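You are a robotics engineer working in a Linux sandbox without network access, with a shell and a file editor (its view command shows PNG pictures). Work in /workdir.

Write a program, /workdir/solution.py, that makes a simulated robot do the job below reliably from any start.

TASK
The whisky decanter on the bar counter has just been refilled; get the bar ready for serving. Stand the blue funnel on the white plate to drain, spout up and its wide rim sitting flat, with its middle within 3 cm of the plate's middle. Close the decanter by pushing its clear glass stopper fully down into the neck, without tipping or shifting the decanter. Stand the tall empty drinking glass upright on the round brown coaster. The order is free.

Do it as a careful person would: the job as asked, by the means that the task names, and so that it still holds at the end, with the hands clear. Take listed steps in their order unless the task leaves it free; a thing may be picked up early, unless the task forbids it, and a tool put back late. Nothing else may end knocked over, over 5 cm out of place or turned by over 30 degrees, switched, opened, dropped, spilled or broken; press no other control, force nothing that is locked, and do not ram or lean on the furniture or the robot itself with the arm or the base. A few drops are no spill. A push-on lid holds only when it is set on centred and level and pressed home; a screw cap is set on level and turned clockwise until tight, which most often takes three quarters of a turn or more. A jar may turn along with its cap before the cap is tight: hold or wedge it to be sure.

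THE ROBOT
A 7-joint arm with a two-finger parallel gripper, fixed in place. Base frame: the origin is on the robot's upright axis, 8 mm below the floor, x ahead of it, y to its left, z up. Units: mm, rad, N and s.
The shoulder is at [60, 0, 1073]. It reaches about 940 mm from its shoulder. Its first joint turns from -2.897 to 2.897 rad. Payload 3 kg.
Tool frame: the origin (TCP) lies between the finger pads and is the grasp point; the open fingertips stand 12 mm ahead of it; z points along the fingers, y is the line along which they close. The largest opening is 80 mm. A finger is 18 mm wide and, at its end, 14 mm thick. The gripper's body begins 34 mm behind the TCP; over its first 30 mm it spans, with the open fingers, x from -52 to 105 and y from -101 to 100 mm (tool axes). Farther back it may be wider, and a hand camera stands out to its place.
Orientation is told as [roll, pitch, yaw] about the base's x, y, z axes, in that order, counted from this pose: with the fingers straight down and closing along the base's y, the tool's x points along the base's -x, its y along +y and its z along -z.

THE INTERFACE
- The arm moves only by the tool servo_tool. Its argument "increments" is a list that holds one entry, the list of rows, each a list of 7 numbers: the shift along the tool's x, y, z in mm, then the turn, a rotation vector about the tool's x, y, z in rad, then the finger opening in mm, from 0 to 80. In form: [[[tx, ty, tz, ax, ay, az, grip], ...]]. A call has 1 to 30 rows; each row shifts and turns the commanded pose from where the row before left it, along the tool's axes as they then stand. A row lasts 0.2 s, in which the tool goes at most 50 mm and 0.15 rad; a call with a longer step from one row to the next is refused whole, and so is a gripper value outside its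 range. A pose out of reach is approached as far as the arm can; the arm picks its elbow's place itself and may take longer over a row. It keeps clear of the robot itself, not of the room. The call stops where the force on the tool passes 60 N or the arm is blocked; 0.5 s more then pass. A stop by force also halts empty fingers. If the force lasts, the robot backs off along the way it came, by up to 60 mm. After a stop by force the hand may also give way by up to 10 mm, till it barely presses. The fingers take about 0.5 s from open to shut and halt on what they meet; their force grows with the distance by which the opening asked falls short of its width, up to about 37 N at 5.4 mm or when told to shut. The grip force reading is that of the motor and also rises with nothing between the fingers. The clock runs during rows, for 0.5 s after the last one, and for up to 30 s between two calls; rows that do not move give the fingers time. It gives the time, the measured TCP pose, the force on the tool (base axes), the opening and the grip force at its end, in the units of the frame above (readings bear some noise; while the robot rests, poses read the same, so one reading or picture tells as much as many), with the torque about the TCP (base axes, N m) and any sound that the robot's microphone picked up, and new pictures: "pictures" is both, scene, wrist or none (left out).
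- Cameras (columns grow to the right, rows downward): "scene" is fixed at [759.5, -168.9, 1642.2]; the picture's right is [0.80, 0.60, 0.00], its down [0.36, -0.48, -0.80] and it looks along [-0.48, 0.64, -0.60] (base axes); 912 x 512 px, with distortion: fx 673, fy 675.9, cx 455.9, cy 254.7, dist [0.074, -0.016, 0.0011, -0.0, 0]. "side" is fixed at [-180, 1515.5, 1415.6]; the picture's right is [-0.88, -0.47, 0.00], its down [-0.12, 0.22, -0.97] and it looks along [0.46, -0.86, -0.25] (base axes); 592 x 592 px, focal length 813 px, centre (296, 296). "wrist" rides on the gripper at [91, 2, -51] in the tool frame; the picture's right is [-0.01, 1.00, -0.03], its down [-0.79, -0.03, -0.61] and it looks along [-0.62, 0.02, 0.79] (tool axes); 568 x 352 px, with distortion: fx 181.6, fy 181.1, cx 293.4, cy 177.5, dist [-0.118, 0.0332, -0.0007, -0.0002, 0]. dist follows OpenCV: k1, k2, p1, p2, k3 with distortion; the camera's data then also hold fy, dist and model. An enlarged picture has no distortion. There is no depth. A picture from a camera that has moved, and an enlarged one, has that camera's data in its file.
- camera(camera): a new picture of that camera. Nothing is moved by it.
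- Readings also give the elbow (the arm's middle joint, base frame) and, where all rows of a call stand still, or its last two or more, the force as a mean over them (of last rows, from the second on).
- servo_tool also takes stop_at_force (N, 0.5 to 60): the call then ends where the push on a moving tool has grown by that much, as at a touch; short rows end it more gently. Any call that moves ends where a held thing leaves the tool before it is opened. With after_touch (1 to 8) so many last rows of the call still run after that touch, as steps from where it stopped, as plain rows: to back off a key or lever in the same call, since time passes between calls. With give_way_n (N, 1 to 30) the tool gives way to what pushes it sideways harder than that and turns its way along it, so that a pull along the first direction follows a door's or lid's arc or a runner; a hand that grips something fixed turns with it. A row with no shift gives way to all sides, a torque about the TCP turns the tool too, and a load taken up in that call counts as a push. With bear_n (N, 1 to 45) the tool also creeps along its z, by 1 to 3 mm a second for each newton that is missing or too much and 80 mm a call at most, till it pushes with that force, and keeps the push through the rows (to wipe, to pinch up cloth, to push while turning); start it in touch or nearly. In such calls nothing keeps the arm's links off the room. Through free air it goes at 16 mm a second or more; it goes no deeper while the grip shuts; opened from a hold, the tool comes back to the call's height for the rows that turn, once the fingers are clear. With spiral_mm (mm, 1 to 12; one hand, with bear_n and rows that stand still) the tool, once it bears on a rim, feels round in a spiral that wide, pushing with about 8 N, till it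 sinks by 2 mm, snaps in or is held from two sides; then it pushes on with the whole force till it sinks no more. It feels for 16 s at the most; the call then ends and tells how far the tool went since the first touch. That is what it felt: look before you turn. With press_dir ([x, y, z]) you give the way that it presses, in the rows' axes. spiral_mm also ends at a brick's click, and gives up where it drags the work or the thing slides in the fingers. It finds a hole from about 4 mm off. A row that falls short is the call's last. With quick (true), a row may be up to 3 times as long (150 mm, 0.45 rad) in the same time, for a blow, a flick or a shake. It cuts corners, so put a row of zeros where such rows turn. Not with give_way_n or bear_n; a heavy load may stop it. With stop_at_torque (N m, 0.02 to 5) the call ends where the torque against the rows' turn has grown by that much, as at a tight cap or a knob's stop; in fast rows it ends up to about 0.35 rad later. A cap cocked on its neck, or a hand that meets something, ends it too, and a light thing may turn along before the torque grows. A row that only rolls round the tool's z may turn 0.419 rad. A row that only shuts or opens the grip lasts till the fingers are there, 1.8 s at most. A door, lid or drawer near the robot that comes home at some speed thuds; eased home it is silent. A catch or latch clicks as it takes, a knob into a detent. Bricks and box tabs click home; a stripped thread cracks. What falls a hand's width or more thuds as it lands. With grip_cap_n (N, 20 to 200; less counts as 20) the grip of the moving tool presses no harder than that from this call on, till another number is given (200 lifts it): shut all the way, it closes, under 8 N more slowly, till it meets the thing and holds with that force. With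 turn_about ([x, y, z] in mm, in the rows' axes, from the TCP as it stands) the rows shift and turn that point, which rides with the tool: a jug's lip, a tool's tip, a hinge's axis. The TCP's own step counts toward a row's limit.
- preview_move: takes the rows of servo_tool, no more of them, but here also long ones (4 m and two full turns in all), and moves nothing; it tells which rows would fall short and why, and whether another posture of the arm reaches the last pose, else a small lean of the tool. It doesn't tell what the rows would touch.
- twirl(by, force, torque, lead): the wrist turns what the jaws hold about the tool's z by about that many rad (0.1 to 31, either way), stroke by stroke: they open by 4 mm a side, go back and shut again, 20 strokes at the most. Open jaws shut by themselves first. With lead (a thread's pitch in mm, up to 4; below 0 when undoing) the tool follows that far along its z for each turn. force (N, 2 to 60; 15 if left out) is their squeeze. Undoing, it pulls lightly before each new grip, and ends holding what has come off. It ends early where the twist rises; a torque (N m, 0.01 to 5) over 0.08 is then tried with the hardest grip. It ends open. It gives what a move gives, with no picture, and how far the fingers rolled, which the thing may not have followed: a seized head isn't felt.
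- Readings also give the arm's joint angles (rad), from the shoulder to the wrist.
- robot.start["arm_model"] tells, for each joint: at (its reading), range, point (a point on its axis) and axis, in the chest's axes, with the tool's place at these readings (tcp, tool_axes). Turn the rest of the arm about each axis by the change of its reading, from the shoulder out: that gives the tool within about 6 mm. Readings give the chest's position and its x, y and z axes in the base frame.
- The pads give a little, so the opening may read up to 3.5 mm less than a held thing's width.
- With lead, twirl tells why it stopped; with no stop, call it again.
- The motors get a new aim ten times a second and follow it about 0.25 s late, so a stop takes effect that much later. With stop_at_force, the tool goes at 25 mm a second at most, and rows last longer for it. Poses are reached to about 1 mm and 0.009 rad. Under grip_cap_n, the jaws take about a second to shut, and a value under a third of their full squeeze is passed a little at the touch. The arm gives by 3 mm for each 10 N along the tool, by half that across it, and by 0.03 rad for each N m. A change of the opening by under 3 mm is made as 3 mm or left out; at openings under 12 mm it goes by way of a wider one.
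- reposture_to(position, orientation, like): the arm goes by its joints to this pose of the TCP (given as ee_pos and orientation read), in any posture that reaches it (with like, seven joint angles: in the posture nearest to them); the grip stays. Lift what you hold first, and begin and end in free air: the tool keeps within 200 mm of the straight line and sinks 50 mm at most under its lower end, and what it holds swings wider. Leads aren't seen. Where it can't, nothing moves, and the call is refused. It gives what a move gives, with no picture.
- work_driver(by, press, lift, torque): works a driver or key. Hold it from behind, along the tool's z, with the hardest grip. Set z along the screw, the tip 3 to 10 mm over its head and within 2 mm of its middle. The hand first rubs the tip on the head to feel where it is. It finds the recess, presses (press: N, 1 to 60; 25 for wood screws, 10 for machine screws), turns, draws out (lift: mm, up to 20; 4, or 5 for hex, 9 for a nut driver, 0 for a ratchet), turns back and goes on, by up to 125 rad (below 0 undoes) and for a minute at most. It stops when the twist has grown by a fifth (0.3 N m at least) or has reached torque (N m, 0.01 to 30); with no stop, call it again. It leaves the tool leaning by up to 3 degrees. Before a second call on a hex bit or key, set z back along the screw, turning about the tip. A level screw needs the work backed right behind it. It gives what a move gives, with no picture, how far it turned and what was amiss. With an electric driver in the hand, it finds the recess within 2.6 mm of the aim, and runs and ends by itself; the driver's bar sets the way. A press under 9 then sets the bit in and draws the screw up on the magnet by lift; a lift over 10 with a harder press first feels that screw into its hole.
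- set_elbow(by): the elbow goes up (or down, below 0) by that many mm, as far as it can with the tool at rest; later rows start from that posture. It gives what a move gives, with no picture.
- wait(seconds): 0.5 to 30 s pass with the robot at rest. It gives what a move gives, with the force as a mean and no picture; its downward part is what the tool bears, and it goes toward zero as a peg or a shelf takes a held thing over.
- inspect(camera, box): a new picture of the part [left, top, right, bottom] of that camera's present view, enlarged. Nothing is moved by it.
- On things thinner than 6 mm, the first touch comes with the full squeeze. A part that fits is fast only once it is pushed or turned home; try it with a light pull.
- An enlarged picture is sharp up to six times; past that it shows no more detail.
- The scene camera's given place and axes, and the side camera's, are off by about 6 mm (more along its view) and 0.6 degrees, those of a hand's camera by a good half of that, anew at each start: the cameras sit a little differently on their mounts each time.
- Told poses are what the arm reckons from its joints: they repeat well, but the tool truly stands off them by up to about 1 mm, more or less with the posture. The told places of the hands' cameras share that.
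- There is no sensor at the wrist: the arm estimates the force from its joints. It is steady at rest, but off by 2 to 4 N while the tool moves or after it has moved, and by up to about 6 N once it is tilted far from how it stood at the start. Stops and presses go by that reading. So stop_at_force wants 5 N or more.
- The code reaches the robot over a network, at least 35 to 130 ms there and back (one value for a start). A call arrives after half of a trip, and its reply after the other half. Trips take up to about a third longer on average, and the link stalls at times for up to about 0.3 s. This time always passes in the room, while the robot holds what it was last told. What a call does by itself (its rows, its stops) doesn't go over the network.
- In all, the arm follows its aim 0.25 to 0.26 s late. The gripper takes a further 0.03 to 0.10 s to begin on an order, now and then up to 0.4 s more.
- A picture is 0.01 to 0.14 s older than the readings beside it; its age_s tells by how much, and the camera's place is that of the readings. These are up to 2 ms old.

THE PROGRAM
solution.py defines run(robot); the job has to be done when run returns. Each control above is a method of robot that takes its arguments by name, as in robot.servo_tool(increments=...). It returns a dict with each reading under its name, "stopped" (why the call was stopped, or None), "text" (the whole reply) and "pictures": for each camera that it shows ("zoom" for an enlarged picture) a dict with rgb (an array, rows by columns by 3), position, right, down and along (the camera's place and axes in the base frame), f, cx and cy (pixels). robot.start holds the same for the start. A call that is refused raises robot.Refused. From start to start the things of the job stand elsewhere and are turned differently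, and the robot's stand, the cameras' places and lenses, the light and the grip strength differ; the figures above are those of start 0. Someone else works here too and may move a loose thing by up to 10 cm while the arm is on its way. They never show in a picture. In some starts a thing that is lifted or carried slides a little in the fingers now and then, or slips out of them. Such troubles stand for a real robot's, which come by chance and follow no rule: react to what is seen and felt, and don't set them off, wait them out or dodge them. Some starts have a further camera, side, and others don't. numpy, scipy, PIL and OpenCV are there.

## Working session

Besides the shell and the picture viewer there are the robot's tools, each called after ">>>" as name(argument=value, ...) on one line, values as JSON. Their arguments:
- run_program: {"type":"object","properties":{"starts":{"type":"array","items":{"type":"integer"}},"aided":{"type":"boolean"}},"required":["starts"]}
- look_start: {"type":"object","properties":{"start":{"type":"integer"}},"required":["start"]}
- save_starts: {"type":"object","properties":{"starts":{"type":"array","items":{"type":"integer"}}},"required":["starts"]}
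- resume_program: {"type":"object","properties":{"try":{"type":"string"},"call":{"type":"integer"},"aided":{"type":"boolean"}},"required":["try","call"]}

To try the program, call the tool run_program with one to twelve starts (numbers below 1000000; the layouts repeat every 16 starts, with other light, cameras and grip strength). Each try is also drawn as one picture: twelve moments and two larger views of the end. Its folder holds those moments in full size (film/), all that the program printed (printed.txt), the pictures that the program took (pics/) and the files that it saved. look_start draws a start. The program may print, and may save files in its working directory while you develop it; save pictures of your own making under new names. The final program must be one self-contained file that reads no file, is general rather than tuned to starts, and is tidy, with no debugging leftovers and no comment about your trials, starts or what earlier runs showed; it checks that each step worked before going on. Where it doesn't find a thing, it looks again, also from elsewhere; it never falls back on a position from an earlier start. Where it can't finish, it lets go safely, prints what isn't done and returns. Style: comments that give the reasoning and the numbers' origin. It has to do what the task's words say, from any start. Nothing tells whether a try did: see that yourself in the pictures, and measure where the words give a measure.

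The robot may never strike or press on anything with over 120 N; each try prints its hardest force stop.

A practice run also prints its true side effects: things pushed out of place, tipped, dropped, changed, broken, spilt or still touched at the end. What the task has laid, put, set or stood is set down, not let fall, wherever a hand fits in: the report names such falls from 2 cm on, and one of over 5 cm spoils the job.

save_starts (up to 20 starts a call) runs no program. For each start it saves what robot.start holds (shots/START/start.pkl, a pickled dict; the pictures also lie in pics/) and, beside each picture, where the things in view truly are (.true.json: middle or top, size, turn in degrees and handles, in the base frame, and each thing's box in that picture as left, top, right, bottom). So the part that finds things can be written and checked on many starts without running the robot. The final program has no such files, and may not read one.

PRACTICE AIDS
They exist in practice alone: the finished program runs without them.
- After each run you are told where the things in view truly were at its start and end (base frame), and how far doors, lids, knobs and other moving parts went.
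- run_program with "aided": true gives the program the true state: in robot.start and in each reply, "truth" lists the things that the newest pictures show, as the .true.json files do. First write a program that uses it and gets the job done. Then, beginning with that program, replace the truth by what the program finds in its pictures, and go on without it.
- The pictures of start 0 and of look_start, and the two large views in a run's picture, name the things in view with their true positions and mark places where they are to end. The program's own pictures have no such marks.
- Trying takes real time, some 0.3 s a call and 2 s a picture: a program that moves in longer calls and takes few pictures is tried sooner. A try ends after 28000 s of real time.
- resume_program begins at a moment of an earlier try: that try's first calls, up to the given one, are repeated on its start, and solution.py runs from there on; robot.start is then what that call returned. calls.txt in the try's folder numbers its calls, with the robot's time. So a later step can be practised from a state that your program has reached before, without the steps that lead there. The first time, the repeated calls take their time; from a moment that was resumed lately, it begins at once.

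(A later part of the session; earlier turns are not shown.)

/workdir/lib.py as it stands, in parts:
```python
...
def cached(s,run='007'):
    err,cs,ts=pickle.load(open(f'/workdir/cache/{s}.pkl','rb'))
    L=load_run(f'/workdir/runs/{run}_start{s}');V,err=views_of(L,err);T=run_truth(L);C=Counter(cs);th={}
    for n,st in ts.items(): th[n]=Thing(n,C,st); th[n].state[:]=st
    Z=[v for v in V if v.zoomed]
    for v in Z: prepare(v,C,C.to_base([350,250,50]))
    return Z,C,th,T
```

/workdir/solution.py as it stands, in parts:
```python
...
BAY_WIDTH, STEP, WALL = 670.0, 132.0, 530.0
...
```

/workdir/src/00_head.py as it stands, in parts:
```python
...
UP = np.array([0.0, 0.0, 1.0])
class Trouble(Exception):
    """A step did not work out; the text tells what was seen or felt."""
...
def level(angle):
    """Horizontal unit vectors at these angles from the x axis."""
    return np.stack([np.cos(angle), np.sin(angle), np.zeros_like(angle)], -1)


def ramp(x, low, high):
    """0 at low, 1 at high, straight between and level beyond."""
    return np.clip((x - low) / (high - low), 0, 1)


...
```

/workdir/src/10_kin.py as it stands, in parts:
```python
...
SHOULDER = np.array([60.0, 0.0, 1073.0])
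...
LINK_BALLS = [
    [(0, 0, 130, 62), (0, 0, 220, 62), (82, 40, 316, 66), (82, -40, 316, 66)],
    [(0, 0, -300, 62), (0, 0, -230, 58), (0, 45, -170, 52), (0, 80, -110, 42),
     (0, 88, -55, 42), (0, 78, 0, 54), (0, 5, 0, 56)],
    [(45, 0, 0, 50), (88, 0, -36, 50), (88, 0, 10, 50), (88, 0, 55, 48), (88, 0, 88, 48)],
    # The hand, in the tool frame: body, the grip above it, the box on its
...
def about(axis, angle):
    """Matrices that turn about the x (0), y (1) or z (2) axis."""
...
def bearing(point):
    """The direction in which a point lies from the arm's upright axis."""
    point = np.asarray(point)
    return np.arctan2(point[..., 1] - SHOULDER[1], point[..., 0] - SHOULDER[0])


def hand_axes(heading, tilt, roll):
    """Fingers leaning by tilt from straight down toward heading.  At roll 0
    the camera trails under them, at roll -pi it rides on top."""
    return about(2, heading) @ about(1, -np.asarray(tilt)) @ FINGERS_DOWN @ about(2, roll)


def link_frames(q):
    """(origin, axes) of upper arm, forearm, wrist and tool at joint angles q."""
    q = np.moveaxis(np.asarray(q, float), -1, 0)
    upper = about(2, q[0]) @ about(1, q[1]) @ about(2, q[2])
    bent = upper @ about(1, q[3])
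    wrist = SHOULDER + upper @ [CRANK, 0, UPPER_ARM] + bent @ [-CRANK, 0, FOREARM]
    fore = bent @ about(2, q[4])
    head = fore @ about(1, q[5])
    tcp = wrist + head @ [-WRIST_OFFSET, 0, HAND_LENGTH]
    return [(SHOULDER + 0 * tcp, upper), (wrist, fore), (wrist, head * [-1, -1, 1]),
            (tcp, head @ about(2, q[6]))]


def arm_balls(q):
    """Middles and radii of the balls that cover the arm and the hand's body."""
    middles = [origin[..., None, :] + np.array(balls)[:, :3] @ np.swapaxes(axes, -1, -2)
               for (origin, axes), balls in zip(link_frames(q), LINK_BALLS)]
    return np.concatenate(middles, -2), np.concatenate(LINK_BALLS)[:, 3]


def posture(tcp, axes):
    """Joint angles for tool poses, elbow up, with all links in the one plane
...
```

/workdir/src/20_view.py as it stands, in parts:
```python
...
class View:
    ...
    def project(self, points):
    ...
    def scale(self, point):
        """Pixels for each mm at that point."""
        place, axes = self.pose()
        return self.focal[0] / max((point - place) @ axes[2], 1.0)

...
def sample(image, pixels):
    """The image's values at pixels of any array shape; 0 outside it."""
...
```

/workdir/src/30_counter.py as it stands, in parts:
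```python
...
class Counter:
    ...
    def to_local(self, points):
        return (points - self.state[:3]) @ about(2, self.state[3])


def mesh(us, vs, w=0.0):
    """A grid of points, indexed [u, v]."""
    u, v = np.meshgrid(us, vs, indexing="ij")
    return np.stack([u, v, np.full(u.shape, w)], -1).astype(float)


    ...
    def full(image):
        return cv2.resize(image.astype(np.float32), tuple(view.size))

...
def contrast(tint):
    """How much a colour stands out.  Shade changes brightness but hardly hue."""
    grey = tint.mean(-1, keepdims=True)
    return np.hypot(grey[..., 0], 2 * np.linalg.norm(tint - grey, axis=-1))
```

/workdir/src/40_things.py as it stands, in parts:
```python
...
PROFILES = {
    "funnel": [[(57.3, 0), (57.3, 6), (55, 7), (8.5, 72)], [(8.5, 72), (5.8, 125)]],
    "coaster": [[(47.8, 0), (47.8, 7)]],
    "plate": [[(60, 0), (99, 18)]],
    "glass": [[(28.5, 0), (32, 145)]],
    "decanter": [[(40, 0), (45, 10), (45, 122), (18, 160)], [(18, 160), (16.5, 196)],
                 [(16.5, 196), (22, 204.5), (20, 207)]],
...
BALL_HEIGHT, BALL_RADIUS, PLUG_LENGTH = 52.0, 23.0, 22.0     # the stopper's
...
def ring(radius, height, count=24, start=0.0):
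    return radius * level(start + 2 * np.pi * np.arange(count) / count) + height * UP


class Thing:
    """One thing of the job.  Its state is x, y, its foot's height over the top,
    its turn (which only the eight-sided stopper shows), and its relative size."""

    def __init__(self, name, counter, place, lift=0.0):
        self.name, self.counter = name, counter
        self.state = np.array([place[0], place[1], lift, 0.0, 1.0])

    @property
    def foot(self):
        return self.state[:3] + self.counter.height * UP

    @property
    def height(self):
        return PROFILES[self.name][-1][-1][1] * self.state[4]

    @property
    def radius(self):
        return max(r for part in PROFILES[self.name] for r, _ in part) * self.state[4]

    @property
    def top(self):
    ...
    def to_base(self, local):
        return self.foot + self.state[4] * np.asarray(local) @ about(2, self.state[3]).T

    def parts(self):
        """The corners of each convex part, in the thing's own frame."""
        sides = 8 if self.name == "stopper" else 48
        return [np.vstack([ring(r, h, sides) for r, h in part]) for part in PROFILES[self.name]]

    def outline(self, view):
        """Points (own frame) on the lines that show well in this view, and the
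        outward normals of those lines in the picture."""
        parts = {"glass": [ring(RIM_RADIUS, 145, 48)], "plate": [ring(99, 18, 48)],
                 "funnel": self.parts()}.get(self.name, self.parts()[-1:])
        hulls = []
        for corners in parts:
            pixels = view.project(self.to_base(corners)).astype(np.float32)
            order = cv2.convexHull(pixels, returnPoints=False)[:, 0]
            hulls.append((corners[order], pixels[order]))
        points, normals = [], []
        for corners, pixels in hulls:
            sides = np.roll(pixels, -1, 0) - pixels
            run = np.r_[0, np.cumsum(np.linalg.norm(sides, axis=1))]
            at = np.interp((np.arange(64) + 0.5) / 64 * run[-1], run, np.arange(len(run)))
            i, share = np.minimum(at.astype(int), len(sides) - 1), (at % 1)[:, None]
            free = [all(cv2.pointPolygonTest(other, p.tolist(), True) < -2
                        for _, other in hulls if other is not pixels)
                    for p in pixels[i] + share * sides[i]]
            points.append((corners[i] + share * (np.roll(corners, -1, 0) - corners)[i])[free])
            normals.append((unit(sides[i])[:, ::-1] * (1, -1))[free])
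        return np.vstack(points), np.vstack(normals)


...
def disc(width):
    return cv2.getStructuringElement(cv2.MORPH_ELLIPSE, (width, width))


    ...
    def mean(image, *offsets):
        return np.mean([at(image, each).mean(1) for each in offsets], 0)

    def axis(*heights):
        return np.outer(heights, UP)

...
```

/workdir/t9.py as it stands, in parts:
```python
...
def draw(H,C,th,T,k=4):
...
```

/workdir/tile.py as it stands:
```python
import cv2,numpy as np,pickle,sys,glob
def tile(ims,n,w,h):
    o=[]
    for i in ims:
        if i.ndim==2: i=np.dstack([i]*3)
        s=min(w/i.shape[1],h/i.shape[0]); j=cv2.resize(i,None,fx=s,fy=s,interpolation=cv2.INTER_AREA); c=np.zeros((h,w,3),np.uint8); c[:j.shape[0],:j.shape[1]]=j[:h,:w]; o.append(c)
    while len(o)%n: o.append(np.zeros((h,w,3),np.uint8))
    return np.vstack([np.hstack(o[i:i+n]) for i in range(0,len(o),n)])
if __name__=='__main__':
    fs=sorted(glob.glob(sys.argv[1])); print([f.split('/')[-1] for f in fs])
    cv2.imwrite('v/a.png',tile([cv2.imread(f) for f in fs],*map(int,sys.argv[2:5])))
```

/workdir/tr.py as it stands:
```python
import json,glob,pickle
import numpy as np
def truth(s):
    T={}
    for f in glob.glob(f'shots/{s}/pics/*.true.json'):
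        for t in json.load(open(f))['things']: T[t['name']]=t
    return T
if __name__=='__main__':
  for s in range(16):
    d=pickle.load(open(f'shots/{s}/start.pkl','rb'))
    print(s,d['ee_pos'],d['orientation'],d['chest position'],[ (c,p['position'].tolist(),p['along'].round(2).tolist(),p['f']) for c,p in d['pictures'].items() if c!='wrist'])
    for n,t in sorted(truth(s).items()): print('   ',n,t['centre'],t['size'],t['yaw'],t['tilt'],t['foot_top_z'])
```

View /workdir/v/a.png

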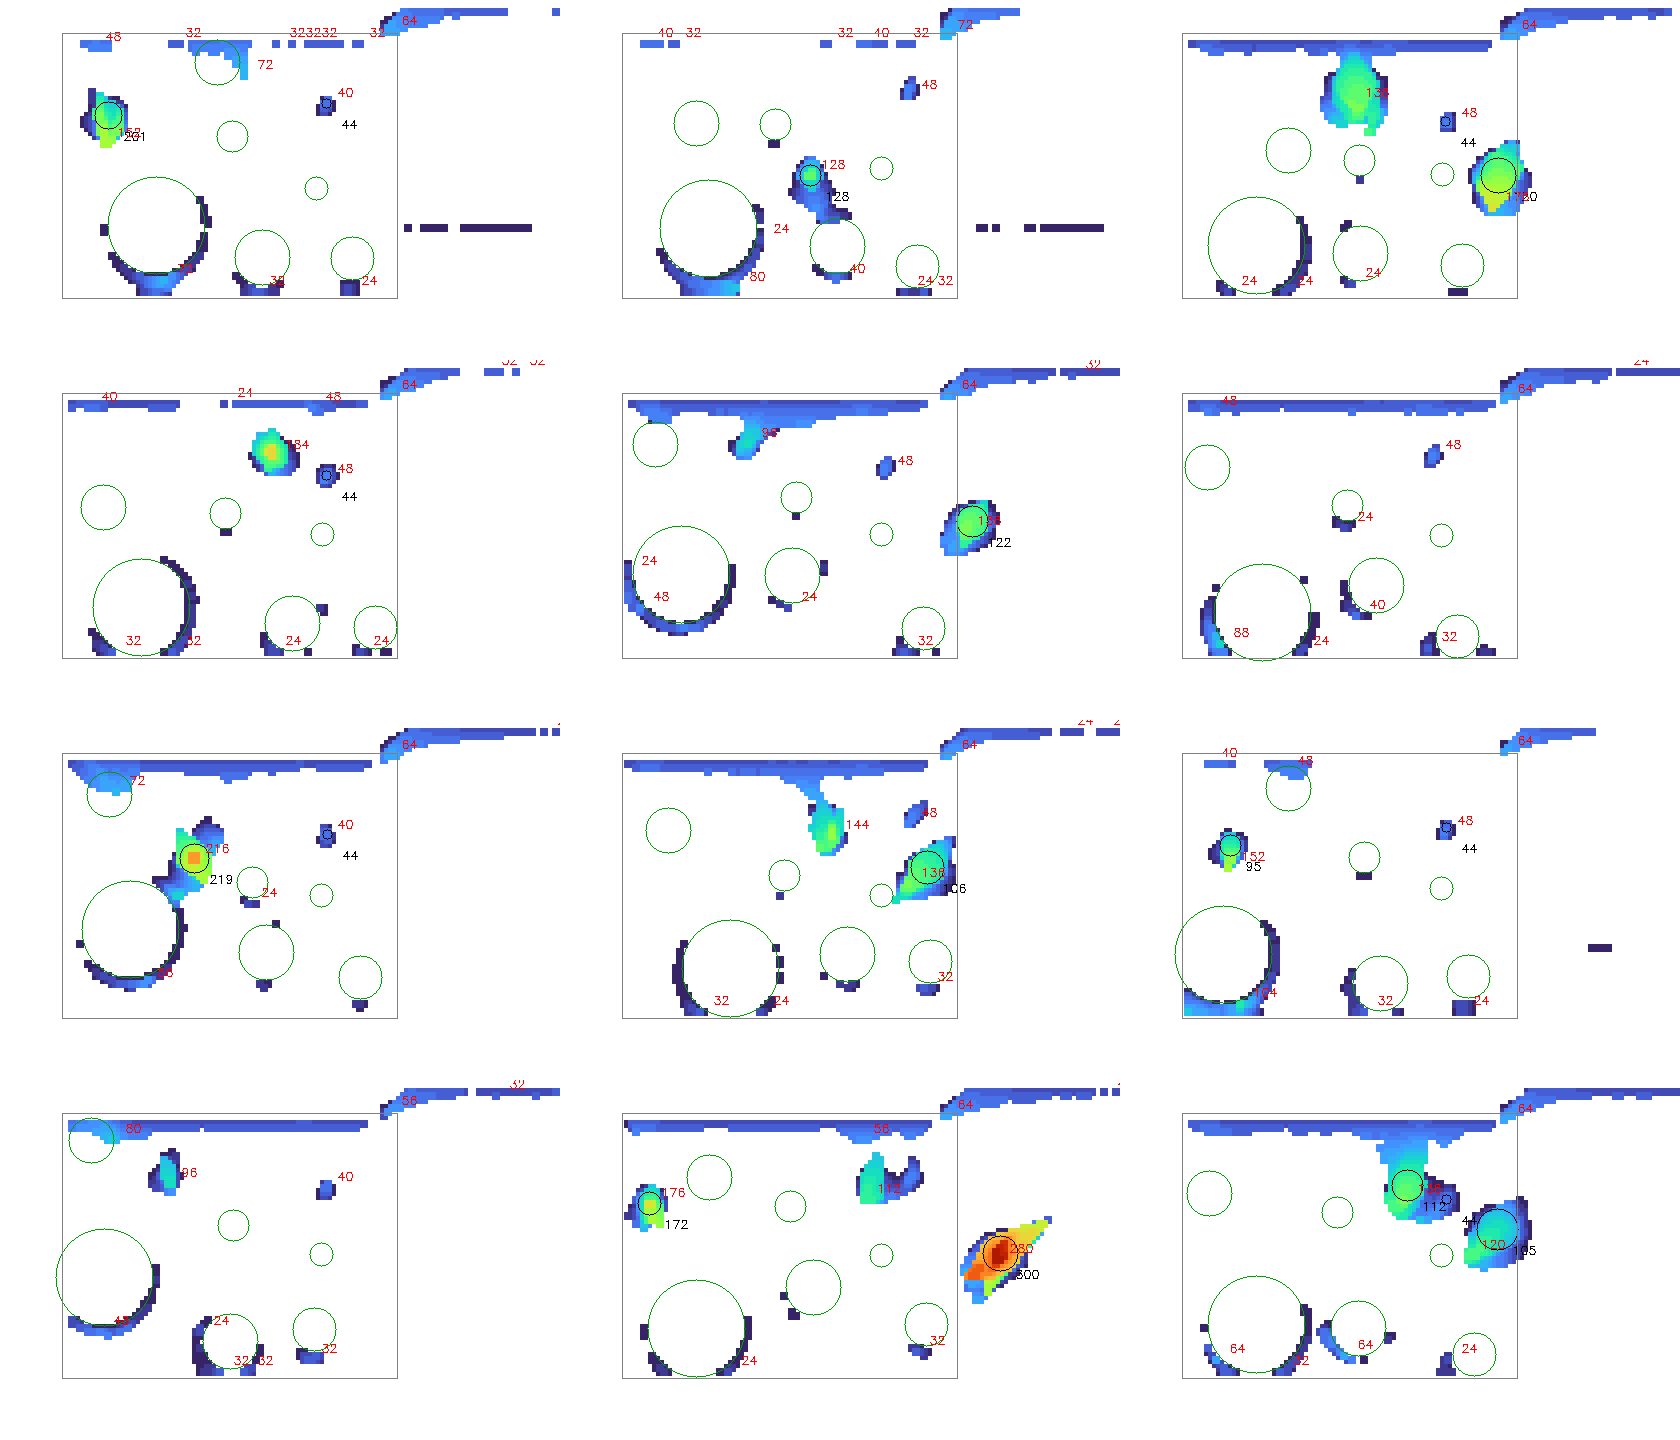

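```bash
cd /workdir && cat > src/45_clutter.py <<'E'
# ---------------------------------------------------------------- all else on the top

CELL = 8.0
MAP_US, MAP_VS = np.arange(-120, 1000, CELL), np.arange(-120, FAR_WALL, CELL)
MAP_WS = np.arange(0, CABINET_UNDERSIDE, CELL)
SHADOW = 22.0       # how far the contact shadows of things and walls spread


def votes(view, counter, things):
    """Two maps: where this view shows an unknown thing, and where bare furniture.
    It has no say where it shows a known thing, or a shadow that is to be expected."""
    def cover(mask, points):
        cv2.fillConvexPoly(mask, cv2.convexHull(view.project(points).astype(np.int32)), 0)

    say, lit = view.open * view.backed, np.ones_like(view.open)
    for thing in things:
        for corners in thing.parts():
            cover(say, thing.to_base(corners))
        cover(say, thing.to_base(ring(thing.radius + SHADOW, -thing.state[2])))
    for u in range(0, 1400, 40):
        v = WALL if u < CABINET_WIDTH else FAR_WALL
        cover(lit, counter.to_base([(u + du, v - dv, w) for du in (-8, 48)
                                    for dv, w in ((SHADOW, 0), (0, SHADOW))]))
    strength = contrast(cv2.GaussianBlur(view.tint, (0, 0), 0.8))
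    busy = ramp(strength - 0.35 * (1 - lit), 0.06, 0.13) * (say > 0.5)
    # Closing gaps of a bottle neck's width fills in clear and pale parts.
    width = int(26 * view.scale(counter.to_base([350, 300, 100]))) | 1
    busy = cv2.morphologyEx(busy, cv2.MORPH_CLOSE, disc(min(width, 61)))
    return np.dstack([busy * say, (1 - busy) * say * (0.3 + 0.7 * lit)]).astype(np.float32)


def clutter_heights(views, counter, things):
    """How high unknown things stand over each cell of the top.  A spot is taken
    if hardly any view shows bare furniture through it."""
    cells = mesh(MAP_US, MAP_VS)
    u, v = cells[..., 0], cells[..., 1]
    free = ((u > 0) & (v > np.where(u < BAY_WIDTH, 0, STEP))
            & (v < np.where(u < CABINET_WIDTH, WALL, FAR_WALL) - 15))
    for thing in things:
        free &= np.linalg.norm((cells - counter.to_local(thing.foot))[..., :2], axis=-1) > thing.radius
    spots = counter.to_base(cells[free][:, None] + np.outer(MAP_WS[:42], UP))
    taken, bare = np.moveaxis(sum(sample(votes(view, counter, things), view.project(spots))
                                  for view in views), -1, 0)
    # Things stand on the top, so a bare foot counts heavily against a column;
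    # it ends where the evidence, summed from below, peaks.
    evidence = np.clip((taken - 3 * bare - 1) / (taken + bare + 1), -1, 1)
    evidence[:, 1] -= 2 + 5 * np.maximum(bare[:, :2].mean(1) - 0.5, 0)
    evidence[:, 0] = 0
    heights = np.zeros(free.shape)
    heights[free] = MAP_WS[evidence.cumsum(1).argmax(1)]
    return ndimage.grey_opening(heights, 2)


E
python3 - <<'E'
import re
p='/workdir/src/40_things.py';s=open(p).read()
s=s.replace('''    @property
    def top(self):''','''    @property
    def radius(self):
        return max(r for part in PROFILES[self.name] for r, _ in part) * self.state[4]

    @property
    def top(self):''')
open(p,'w').write(s)
E
python3 t9.py
```

```text
0.2 0.2 0.2 0.2 0.2 0.2 0.2 0.2 0.2 0.2 0.2 0.2 
```

View /workdir/v/a.png

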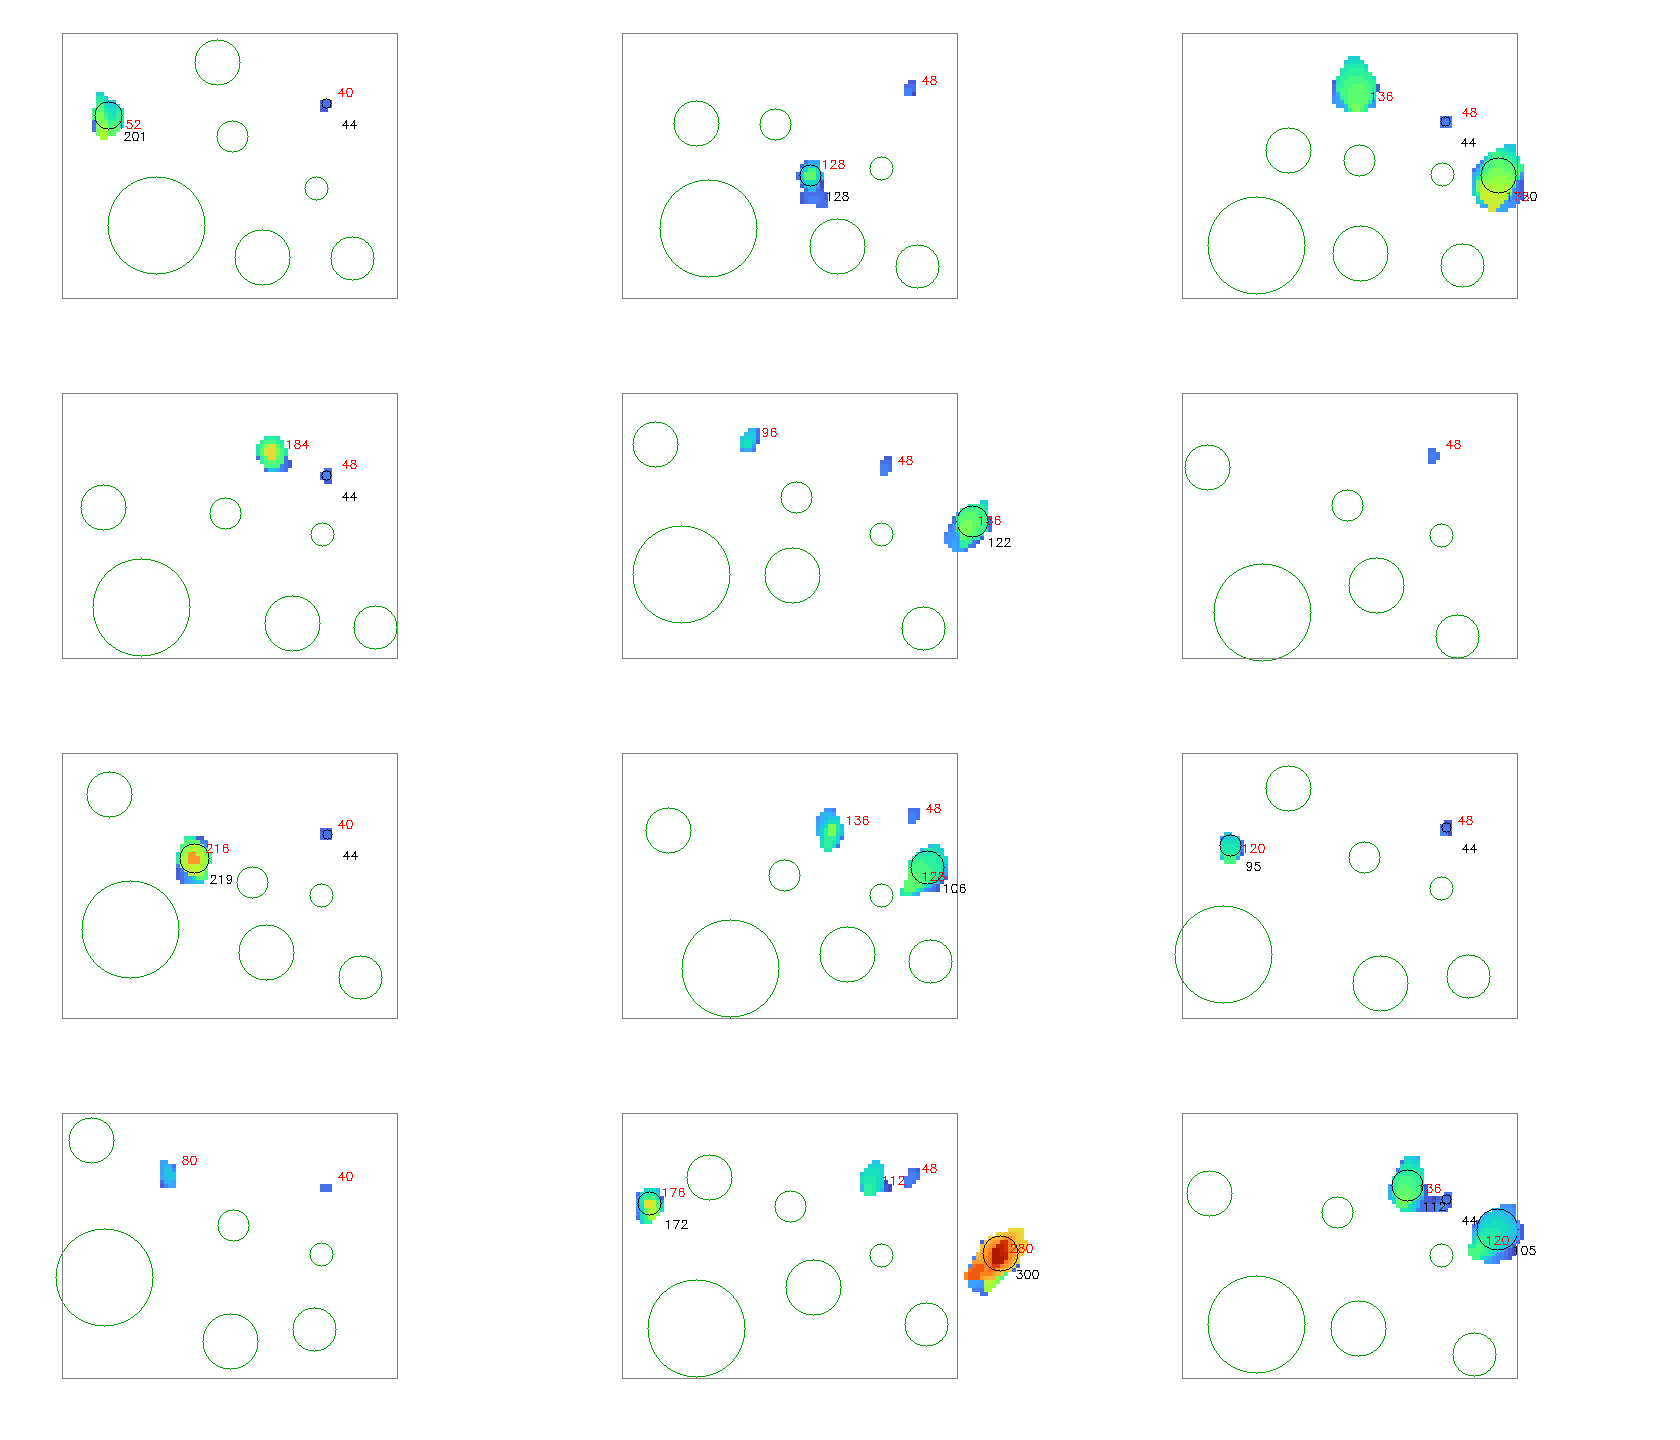

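```bash
cd /workdir && python3 - <<'E'
p='/workdir/src/10_kin.py';s=open(p).read()
s=s.replace('''def link_frames(q):''','''# A stance is a tool pose in terms that suit the arm: distance from its upright
# axis, bearing, height, heading less bearing, sideways lean, tilt and roll.
RADIAL, BEARING, HEIGHT, SWING, LEAN, TILT, ROLL = range(7)


def stance_at(tcp, heading, tilt, roll):
    return np.stack(np.broadcast_arrays(
        np.linalg.norm((tcp - SHOULDER)[..., :2], axis=-1), bearing(tcp), tcp[..., 2],
        heading - bearing(tcp), 0.0, tilt, roll), -1)


def pose_of(stance):
    """The TCP and the tool's axes."""
    radial, toward, height, swing, lean, tilt, roll = np.moveaxis(stance, -1, 0)
    return (SHOULDER * (1, 1, 0) + radial[..., None] * level(toward) + height[..., None] * UP,
            about(2, toward + swing) @ about(0, lean) @ hand_axes(0, tilt, roll))


def raised(stance, by):
    return stance + by * np.eye(7)[HEIGHT]


def link_frames(q):''')
s=s.replace('''def arm_balls(q):
    """Middles and radii of the balls that cover the arm and the hand's body."""
    middles = [origin[..., None, :] + np.array(balls)[:, :3] @ np.swapaxes(axes, -1, -2)
               for (origin, axes), balls in zip(link_frames(q), LINK_BALLS)]
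    return np.concatenate(middles, -2), np.concatenate(LINK_BALLS)[:, 3]
''','''def finger_balls(opening):
    return [(0, side * (opening / 2 + y), z, radius) for side in (-1, 1)
            for y, z, radius in ((6, 3, 11), (13, -20, 15))]


def arm_balls(q, riders=()):
    """Middles and radii of the balls that cover the arm and the hand's body,
    and of further ones that ride in the tool frame."""
    links = LINK_BALLS[:3] + [LINK_BALLS[3] + list(riders)]
    middles = [origin[..., None, :] + np.array(balls)[:, :3] @ np.swapaxes(axes, -1, -2)
               for (origin, axes), balls in zip(link_frames(q), links)]
    return np.concatenate(middles, -2), np.concatenate(links)[:, 3]
''')
open(p,'w').write(s)
E
cat > src/50_plan.py <<'E'
# ---------------------------------------------------------------- planning

# The robot's own camera post, as the side camera shows it: x, y and radius.
POST = (-175.0, 190.0, 50.0)
# The joints' ranges less a margin.  The second is held to where the elbow stays
# off the robot's back, the fourth to just short of a stretched arm (0.47).
JOINT_LOW = np.array([-2.7, -1.0, -2.7, 0.66, -2.7, -0.45, -3.55])
JOINT_HIGH = np.array([2.7, 1.65, 2.7, 2.9, 2.7, 3.0, 1.95])
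# Roughly how far the hand's corners move for one unit of each entry of a stance.
STANCE_MM = np.array([1, 600, 1, 200, 200, 200, 120])


def outside(*beyond):
    """Signed distance to a box, from how far a point lies beyond it on each axis."""
    beyond = np.array(beyond)
    return np.sqrt((beyond.clip(0) ** 2).sum(0)) + beyond.max(0).clip(None, 0)


class Space:
    """Distances to the furniture, to the clutter and to the given things."""

    def __init__(self, counter, clutter, things):
        self.counter = counter
        solid = MAP_WS < clutter[..., None]
        self.field = np.full(solid.shape, 300.0)
        if solid.any():
            self.field = CELL * np.where(solid, 0.5 - ndimage.distance_transform_edt(solid),
                                         ndimage.distance_transform_edt(~solid) - 0.5)
        spots = counter.to_base(mesh(MAP_US, MAP_VS)[:, :, None] + np.outer(MAP_WS, UP))
        for thing in things:
            # The height of a flat thing is well known, so it needs less margin.
            self.field = np.minimum(self.field, thing.distance(spots) + 8 * (thing.height < 30))

    def gaps(self, q, riders):
        """The free space round each ball of the arm at joint angles q."""
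        middles, radii = arm_balls(q, riders)
        u, v, w = local = np.moveaxis(self.counter.to_local(middles), -1, 0)
        index = [(x - line[0]) / CELL for x, line in zip(local, (MAP_US, MAP_VS, MAP_WS))]
        things = (ndimage.map_coordinates(self.field, index, order=1, mode="nearest")
                  + np.maximum(MAP_VS[0] - v, w - MAP_WS[-1]).clip(0))
        aside = abs(u - CABINET_WIDTH / 2) - CABINET_WIDTH / 2 - 10
        # The cabinet's two doors begin 35 mm above its underside.  Each may stand
        # 20 degrees ajar, and their handles stand out by 35 mm in the middle.
        doors = CABINET_FRONT + 0.36 * aside.clip(None, 0) - 35 * ramp(-aside, 240, 280)
        return np.min([things, WALL - v, outside(-u, -v, w) + 15,
                       outside(aside, CABINET_FRONT - v, CABINET_UNDERSIDE - w),
                       outside(aside, doors - v, CABINET_UNDERSIDE + 35 - w),
                       np.linalg.norm(middles[..., :2] - POST[:2], axis=-1) - POST[2]], 0) - radii

    def risk(self, stances, riders):
        """A cost that grows e-fold for each 10 mm less room and near the joints'
        limits, and the least gap (far below 0 if the stance can't be taken)."""
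        q = np.nan_to_num(posture(*pose_of(stances)))
        gaps = self.gaps(q, riders)
        slack = np.minimum(q - JOINT_LOW, JOINT_HIGH - q)
        cost = ((np.exp(-gaps.clip(0) / 10) - gaps.clip(None, 0) / 4).sum(-1)
                + (0.5 * np.exp(-slack.clip(0) / 0.06) - 100 * slack.clip(None, 0)).sum(-1))
        return cost, np.where(slack.min(-1) > -0.05, gaps.min(-1), -999)

    def route(self, start, goal, riders, carrying=False):
        """Stances, close together, along a roomy way from start to goal.  Three
        via points are bred by the cross-entropy method.  While carrying, the hand
        turns only about the vertical, so the load stays upright, and it keeps low."""
        def through(vias, count):
            ends = np.broadcast_to([start, goal], vias.shape[:-2] + (2, 7))
            knots = np.concatenate([ends[..., :1, :], vias, ends[..., 1:, :]], -2)
            return np.maximum(1 - abs(np.linspace(0, 4, count)[:, None] - np.arange(5)), 0) @ knots

        def price(paths):
            steps = np.linalg.norm(np.diff(paths, axis=-2) * STANCE_MM, axis=-1)
            cost = self.risk(paths, riders)[0][..., 1:]
            height = carrying * (paths[..., 1:, HEIGHT] - floor) / 600
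            return (steps * (cost + height + 0.05)).sum(-1) / 100 + 2 * cost.max(-1)

        floor = min(start[HEIGHT], goal[HEIGHT])
        at_ends = self.risk(np.array([start, goal]), riders)[1].min()
        straight = np.linspace(start, goal, 5)[1:-1]
        best = through(straight, 161)
        random = np.random.default_rng(0)
        # First guesses: as it is, drawn back toward the robot, lifted, and both.
        for attempt, (back, up) in enumerate([(0, 0), (150, 0), (0, 100), (150, 100)] * 2):
            if self.risk(best, riders)[1].min() > min(at_ends - 2, 40 - 4 * attempt):
                break
            vias = raised(straight, up) - back * np.eye(7)[RADIAL]
            spread = np.array([90, 0.15, 60, 0.3, 0.1, 0.25, 0.4]) * ((np.arange(7) < LEAN) | (not carrying))
            elite = vias[None]
            for _ in range(22):
                brood = np.vstack([elite[:4], vias + spread * random.normal(size=(120, 3, 7))])
                brood[..., RADIAL] = brood[..., RADIAL].clip(280)
                brood[..., HEIGHT] = brood[..., HEIGHT].clip(floor)
                elite = brood[np.argsort(price(through(brood, 33)))[:14]]
                vias, spread = elite.mean(0), 0.45 * spread + 0.55 * elite.std(0)
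            best = min(best, through(elite[0], 161), through(vias, 161), key=price)
        if self.risk(best, riders)[1].min() < max(min(at_ends - 4, 3), -40):
            raise Trouble("there is no clear way for the arm")
        return best


class Grip:
    """How a thing is to sit in a hand with this tilt and roll.  The pads close
    level and above its centre of mass, so that it hangs upright by itself."""

    def __init__(self, thing, tilt, roll):
        self.thing, self.tilt, self.roll = thing, tilt, roll
        if thing.name == "glass":
            # As deep as leaves 4 mm between the near rim and the palm, which is
            # 37 mm behind the pads' middle.  That middle stays 4 mm short of the axis.
            depth = (33 - (thing.radius - 3) * np.sin(tilt)) / np.cos(tilt)
            pads = np.array([-4, 0, thing.height - min(depth, 20)])
            balls = [(*p, 4) for p in ring(26, 4, 8)] + [(0, 0, h, 34) for h in (36, 75, 115)]
        elif thing.name == "funnel":
            pads = (thing.height - 24) * UP
            # Its tab stands out by 20 mm, on whichever side.
            balls = [(*p, 5) for p in (*ring(73, 5, 14), *ring(40, 5, 4))] + [(0, 0, 36, 34)]
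        else:
            pads = BALL_HEIGHT * thing.state[4] * UP
            balls = [(0, 0, BALL_HEIGHT, 25), (0, 0, 24, 19), (0, 0, 10, 11)]
        axes = hand_axes(0, tilt, roll)
        self.foot = (0, 0, 3) - pads @ axes         # the pads' middle is 3 mm ahead of the TCP
        self.balls = [(*(self.foot + ball[:3] @ axes), ball[3]) for ball in np.array(balls)]

    def stance(self, foot, heading):
        """The stance that has the thing's foot there."""
        return stance_at(foot - hand_axes(heading, self.tilt, self.roll) @ self.foot,
                         heading, self.tilt, self.roll)

    def best_heading(self, foot, space):
        """Cost, least gap and heading of the roomiest way to come down on that spot."""
        swings = np.linspace(-1.6, 1.6, 41)
        stances = self.stance(foot, bearing(foot) + swings)
        cost, gap = space.risk(np.array([raised(stances, by) for by in (0, HOVER / 2, HOVER)]),
                               finger_balls(80))
        cost = cost.max(0) + swings**2 * (0.03 + 0.3 * abs(self.tilt))
        best = cost.argmin()
        return cost[best], gap[:, best].min(), bearing(foot) + swings[best]


HOVER = 58.0        # over a grasp: the open fingertips then clear the thing by 20 mm

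# For each thing: where it goes, then the hand's rolls, its tilts, the tilt that
# suits best and the cost of leaving that.  The glass stands under the cabinet, so
# the hand must lean; the stopper is pressed straight down, so it should not.
MOVES = {"glass": ("coaster", (-np.pi,), np.arange(0.5, 1.26, 0.05), 0.8, 0.5),
         "funnel": ("plate", (-np.pi, 0), np.arange(0, 1.01, 0.1), 0.5, 0.3),
         "stopper": ("decanter", (0,), np.arange(-0.3, 0.41, 0.05), 0.0, 5.0)}


def choose_grip(thing, target, space):
    """The grip that leaves most room both where the thing is and at the target."""
    _, rolls, tilts, liked, weight = MOVES[thing.name]

    def cost(grip):
        return (grip.best_heading(thing.foot, space)[0] + grip.best_heading(target, space)[0]
                + weight * (grip.tilt - liked) ** 2 + 0.1 * rolls.index(grip.roll))

    return min((Grip(thing, tilt, roll) for roll in rolls for tilt in tilts), key=cost)


E
python3 - <<'E'
p='/workdir/src/40_things.py';s=open(p).read()
s=s.replace('''    def outline(self, view):''','''    def distance(self, points):
        """Signed distance from the thing, read from a chart of its cross-section."""
        section = np.zeros((600, 300), np.uint8)
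        for part in PROFILES[self.name]:
            corners = np.array([(0, part[0][1]), *part, (0, part[-1][1])]) * self.state[4]
            cv2.fillPoly(section, [(corners + (0, 200)).round().astype(np.int32)], 1)
        chart = ndimage.distance_transform_edt(1 - section) - ndimage.distance_transform_edt(section)
        x, y, z = np.moveaxis(points - self.foot, -1, 0)
        return chart[(z + 200).clip(0, 599).astype(int), np.hypot(x, y).clip(0, 299).astype(int)]

    def outline(self, view):''')
open(p,'w').write(s)
p='/workdir/src/45_clutter.py';s=open(p).read()
s=s.replace('''    return ndimage.grey_opening(heights, 2)
''','''    heights = ndimage.grey_opening(heights, 2)
    # A clear neck may go unseen, so allow for one over the middle of whatever
    # is as slim and as tall as a bottle's body.
    inward = CELL * ndimage.distance_transform_edt(heights > 90)
    widest = ndimage.maximum_filter(inward, 9)
    neck = (inward > 0.7 * widest) & (widest < 45)
    return np.where(neck, np.maximum(heights, ndimage.median_filter(heights, 5) + 70), heights)
''')
open(p,'w').write(s)
E
cat > t10.py <<'E'
from lib import *
from t9 import draw
ims=[]
for s in map(int,sys.argv[1:]):
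    Z,C,th,T=cached(s)
    H=clutter_heights([v for v in Z if v.camera!='side'],C,list(th.values()))
    im=draw(H,C,th,T);k=4
    px=lambda p:(int(((p[0]-MAP_US[0])/CELL+.5)*k),int(((MAP_VS[-1]-p[1])/CELL+.5)*k))
    p=C.to_base([400,0,345]);home=stance_at(p,bearing(p),0.15,0.);home[0]=max(home[0],300)
    for n,col in(('glass',(255,0,0)),('funnel',(0,0,255)),('stopper',(0,0,0))):
        t0=time.time();t=th[n];dest=th[MOVES[n][0]];tg=dest.foot+{'glass':7,'funnel':5,'stopper':185}[n]*UP
        S=Space(C,H,[x for x in th.values() if x is not t]);S1=Space(C,H,th.values())
        g=choose_grip(t,tg,S);a=g.best_heading(t.foot,S);b=g.best_heading(tg,S)
        o=f'{s} {n[:2]} tilt {g.tilt:.2f} roll {g.roll:.0f} pick gap {a[1]:.0f} sw {a[2]-bearing(t.foot):.2f} place gap {b[1]:.0f} sw {b[2]-bearing(tg):.2f} q4 {posture(*pose_of(g.stance(tg,b[2])))[3]:.2f}'
        A,B=g.stance(t.foot,a[2]),g.stance(tg,b[2])
        for sp,x,y,r,c in((S1,home,raised(A,HOVER),finger_balls(80),False),(S,raised(A,20),raised(B,40 if n=='stopper' else 25),finger_balls(50)+g.balls,True)):
            try:
                P=sp.route(x,y,r,c);o+=f' | gap {sp.risk(P,r)[1].min():.0f} up {P[:,2].max()-A[2]:.0f}'
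                if c: cv2.polylines(im,[np.array([px(p) for p in C.to_local(pose_of(P)[0])])],False,col,1)
            except Trouble as e: o+=' | none'
        print(o,round(time.time()-t0,1))
        t.state[:3]=tg-C.height*UP
    ims.append(im)
cv2.imwrite('v/a.png',tile(ims,3,560,360))
E
python3 t10.py $(seq 48 59)
```

```text
48 gl tilt 0.95 roll -3 pick gap 36 sw -0.48 place gap 30 sw -0.08 q4 1.54 | gap 33 up 215 | gap 24 up 32 1.1
48 fu tilt 0.40 roll -3 pick gap 49 sw -0.40 place gap 39 sw 0.00 q4 2.32 | gap 41 up 243 | gap 20 up 71 1.3
48 st tilt -0.00 roll 0 pick gap 28 sw -0.32 place gap 28 sw -0.08 q4 2.23 | gap 28 up 289 | gap 16 up 237 1.7
49 gl tilt 0.80 roll -3 pick gap 23 sw -0.64 place gap 27 sw 0.00 q4 1.90 | gap 3 up 215 | gap 27 up 32 1.0
49 fu tilt 0.50 roll -3 pick gap 50 sw -0.08 place gap 83 sw 0.00 q4 2.51 | gap 3 up 244 | gap 2 up 80 1.2
49 st tilt 0.05 roll 0 pick gap 28 sw -0.08 place gap 29 sw 0.32 q4 1.51 | gap 3 up 289 | gap 15 up 225 1.6
50 gl tilt 0.80 roll -3 pick gap 45 sw 0.08 place gap 52 sw -0.08 q4 1.87 | gap 31 up 215 | gap 33 up 54 1.8
50 fu tilt 0.40 roll -3 pick gap 58 sw 0.00 place gap 74 sw 0.00 q4 2.16 | gap 42 up 243 | gap 20 up 76 1.8
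50 st tilt 0.10 roll 0 pick gap 15 sw -1.36 place gap 28 sw 0.00 q4 2.25 | gap 29 up 289 | gap 16 up 237 1.6
51 gl tilt 0.85 roll -3 pick gap 64 sw -0.08 place gap 54 sw -0.08 q4 1.75 | gap 33 up 213 | gap 33 up 52 1.7
51 fu tilt 0.30 roll -3 pick gap 46 sw -0.48 place gap 59 sw 0.00 q4 2.24 | gap 41 up 243 | gap 20 up 71 1.3
51 st tilt -0.00 roll 0 pick gap 28 sw 0.00 place gap 29 sw 0.16 q4 2.16 | gap 28 up 289 | gap 16 up 240 1.6
52 gl tilt 0.90 roll -3 pick gap 45 sw 0.08 place gap 38 sw 0.00 q4 0.98 | gap 33 up 215 | gap 33 up 51 1.7
52 fu tilt 0.60 roll -3 pick gap 66 sw 0.00 place gap 76 sw 0.00 q4 2.15 | gap 41 up 243 | gap 20 up 75 1.8
52 st tilt -0.00 roll 0 pick gap 28 sw -0.24 place gap 28 sw 0.08 q4 2.20 | gap 28 up 289 | gap 16 up 240 1.5
53 gl tilt 0.90 roll -3 pick gap 59 sw -0.16 place gap 38 sw 0.00 q4 1.87 | gap 19 up 214 | gap 33 up 50 1.7
53 fu tilt 0.40 roll -3 pick gap 39 sw 0.08 place gap 84 sw 0.00 q4 2.71 | gap 19 up 243 | gap 20 up 77 1.8
53 st tilt 0.05 roll 0 pick gap 28 sw 0.08 place gap 27 sw -0.24 q4 2.21 | gap 19 up 289 | gap 13 up 225 1.7
54 gl tilt 0.95 roll -3 pick gap 34 sw -0.24 place gap 29 sw -0.16 q4 0.88 | gap 32 up 215 | gap 33 up 73 1.7
54 fu tilt 0.50 roll -3 pick gap 46 sw 0.00 place gap 54 sw -0.08 q4 2.05 | gap 40 up 244 | gap 20 up 68 2.7
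54 st tilt -0.00 roll 0 pick gap 28 sw -0.24 place gap 28 sw 0.08 q4 2.18 | gap 28 up 289 | gap 16 up 238 1.6
55 gl tilt 0.90 roll -3 pick gap 55 sw -0.16 place gap 39 sw -0.08 q4 1.45 | gap 33 up 215 | gap 33 up 50 1.7
55 fu tilt 0.50 roll -3 pick gap 42 sw -0.40 place gap 69 sw -0.08 q4 2.49 | gap 41 up 244 | gap 20 up 76 1.2
55 st tilt 0.35 roll 0 pick gap 6 sw -1.36 place gap 29 sw 0.00 q4 2.34 | gap 36 up 289 | gap 11 up 237 1.6
56 gl tilt 0.85 roll -3 pick gap 33 sw 0.08 place gap 30 sw -0.08 q4 1.28 | gap 32 up 215 | gap 32 up 49 1.7
56 fu tilt 0.30 roll -3 pick gap 42 sw -0.40 place gap 56 sw -0.08 q4 1.94 | gap 42 up 244 | none 6.7
56 st tilt 0.05 roll 0 pick gap 29 sw -0.32 place gap 29 sw 0.00 q4 2.28 | gap 29 up 290 | gap 17 up 236 1.6
57 gl tilt 1.00 roll -3 pick gap 57 sw -0.40 place gap 32 sw -0.08 q4 1.69 | gap 0 up 215 | gap 20 up 58 1.7
57 fu tilt 0.40 roll -3 pick gap 59 sw -0.08 place gap 50 sw -0.08 q4 2.46 | gap 0 up 244 | gap 20 up 78 1.3
57 st tilt -0.25 roll 0 pick gap 29 sw -0.16 place gap 22 sw -1.52 q4 1.80 | gap 0 up 290 | gap 16 up 230 1.6
58 gl tilt 0.80 roll -3 pick gap 34 sw 0.00 place gap 14 sw 0.24 q4 1.87 | gap 2 up 216 | gap 14 up 32 1.0
58 fu tilt 0.40 roll -3 pick gap 37 sw 0.00 place gap 83 sw 0.00 q4 2.73 | gap 2 up 244 | gap 20 up 77 1.8
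58 st tilt 0.15 roll 0 pick gap 31 sw 0.32 place gap 19 sw 0.64 q4 1.64 | gap 2 up 289 | gap 17 up 230 1.7
59 gl tilt 0.90 roll -3 pick gap 34 sw -0.32 place gap 39 sw -0.08 q4 1.98 | gap 29 up 214 | gap 33 up 50 1.7
59 fu tilt 0.30 roll -3 pick gap 30 sw -0.40 place gap 63 sw 0.00 q4 2.62 | gap 29 up 244 | gap 20 up 79 1.8
59 st tilt 0.30 roll 0 pick gap 14 sw -0.48 place gap 28 sw -0.08 q4 2.52 | gap 25 up 290 | gap 16 up 240 1.6
```

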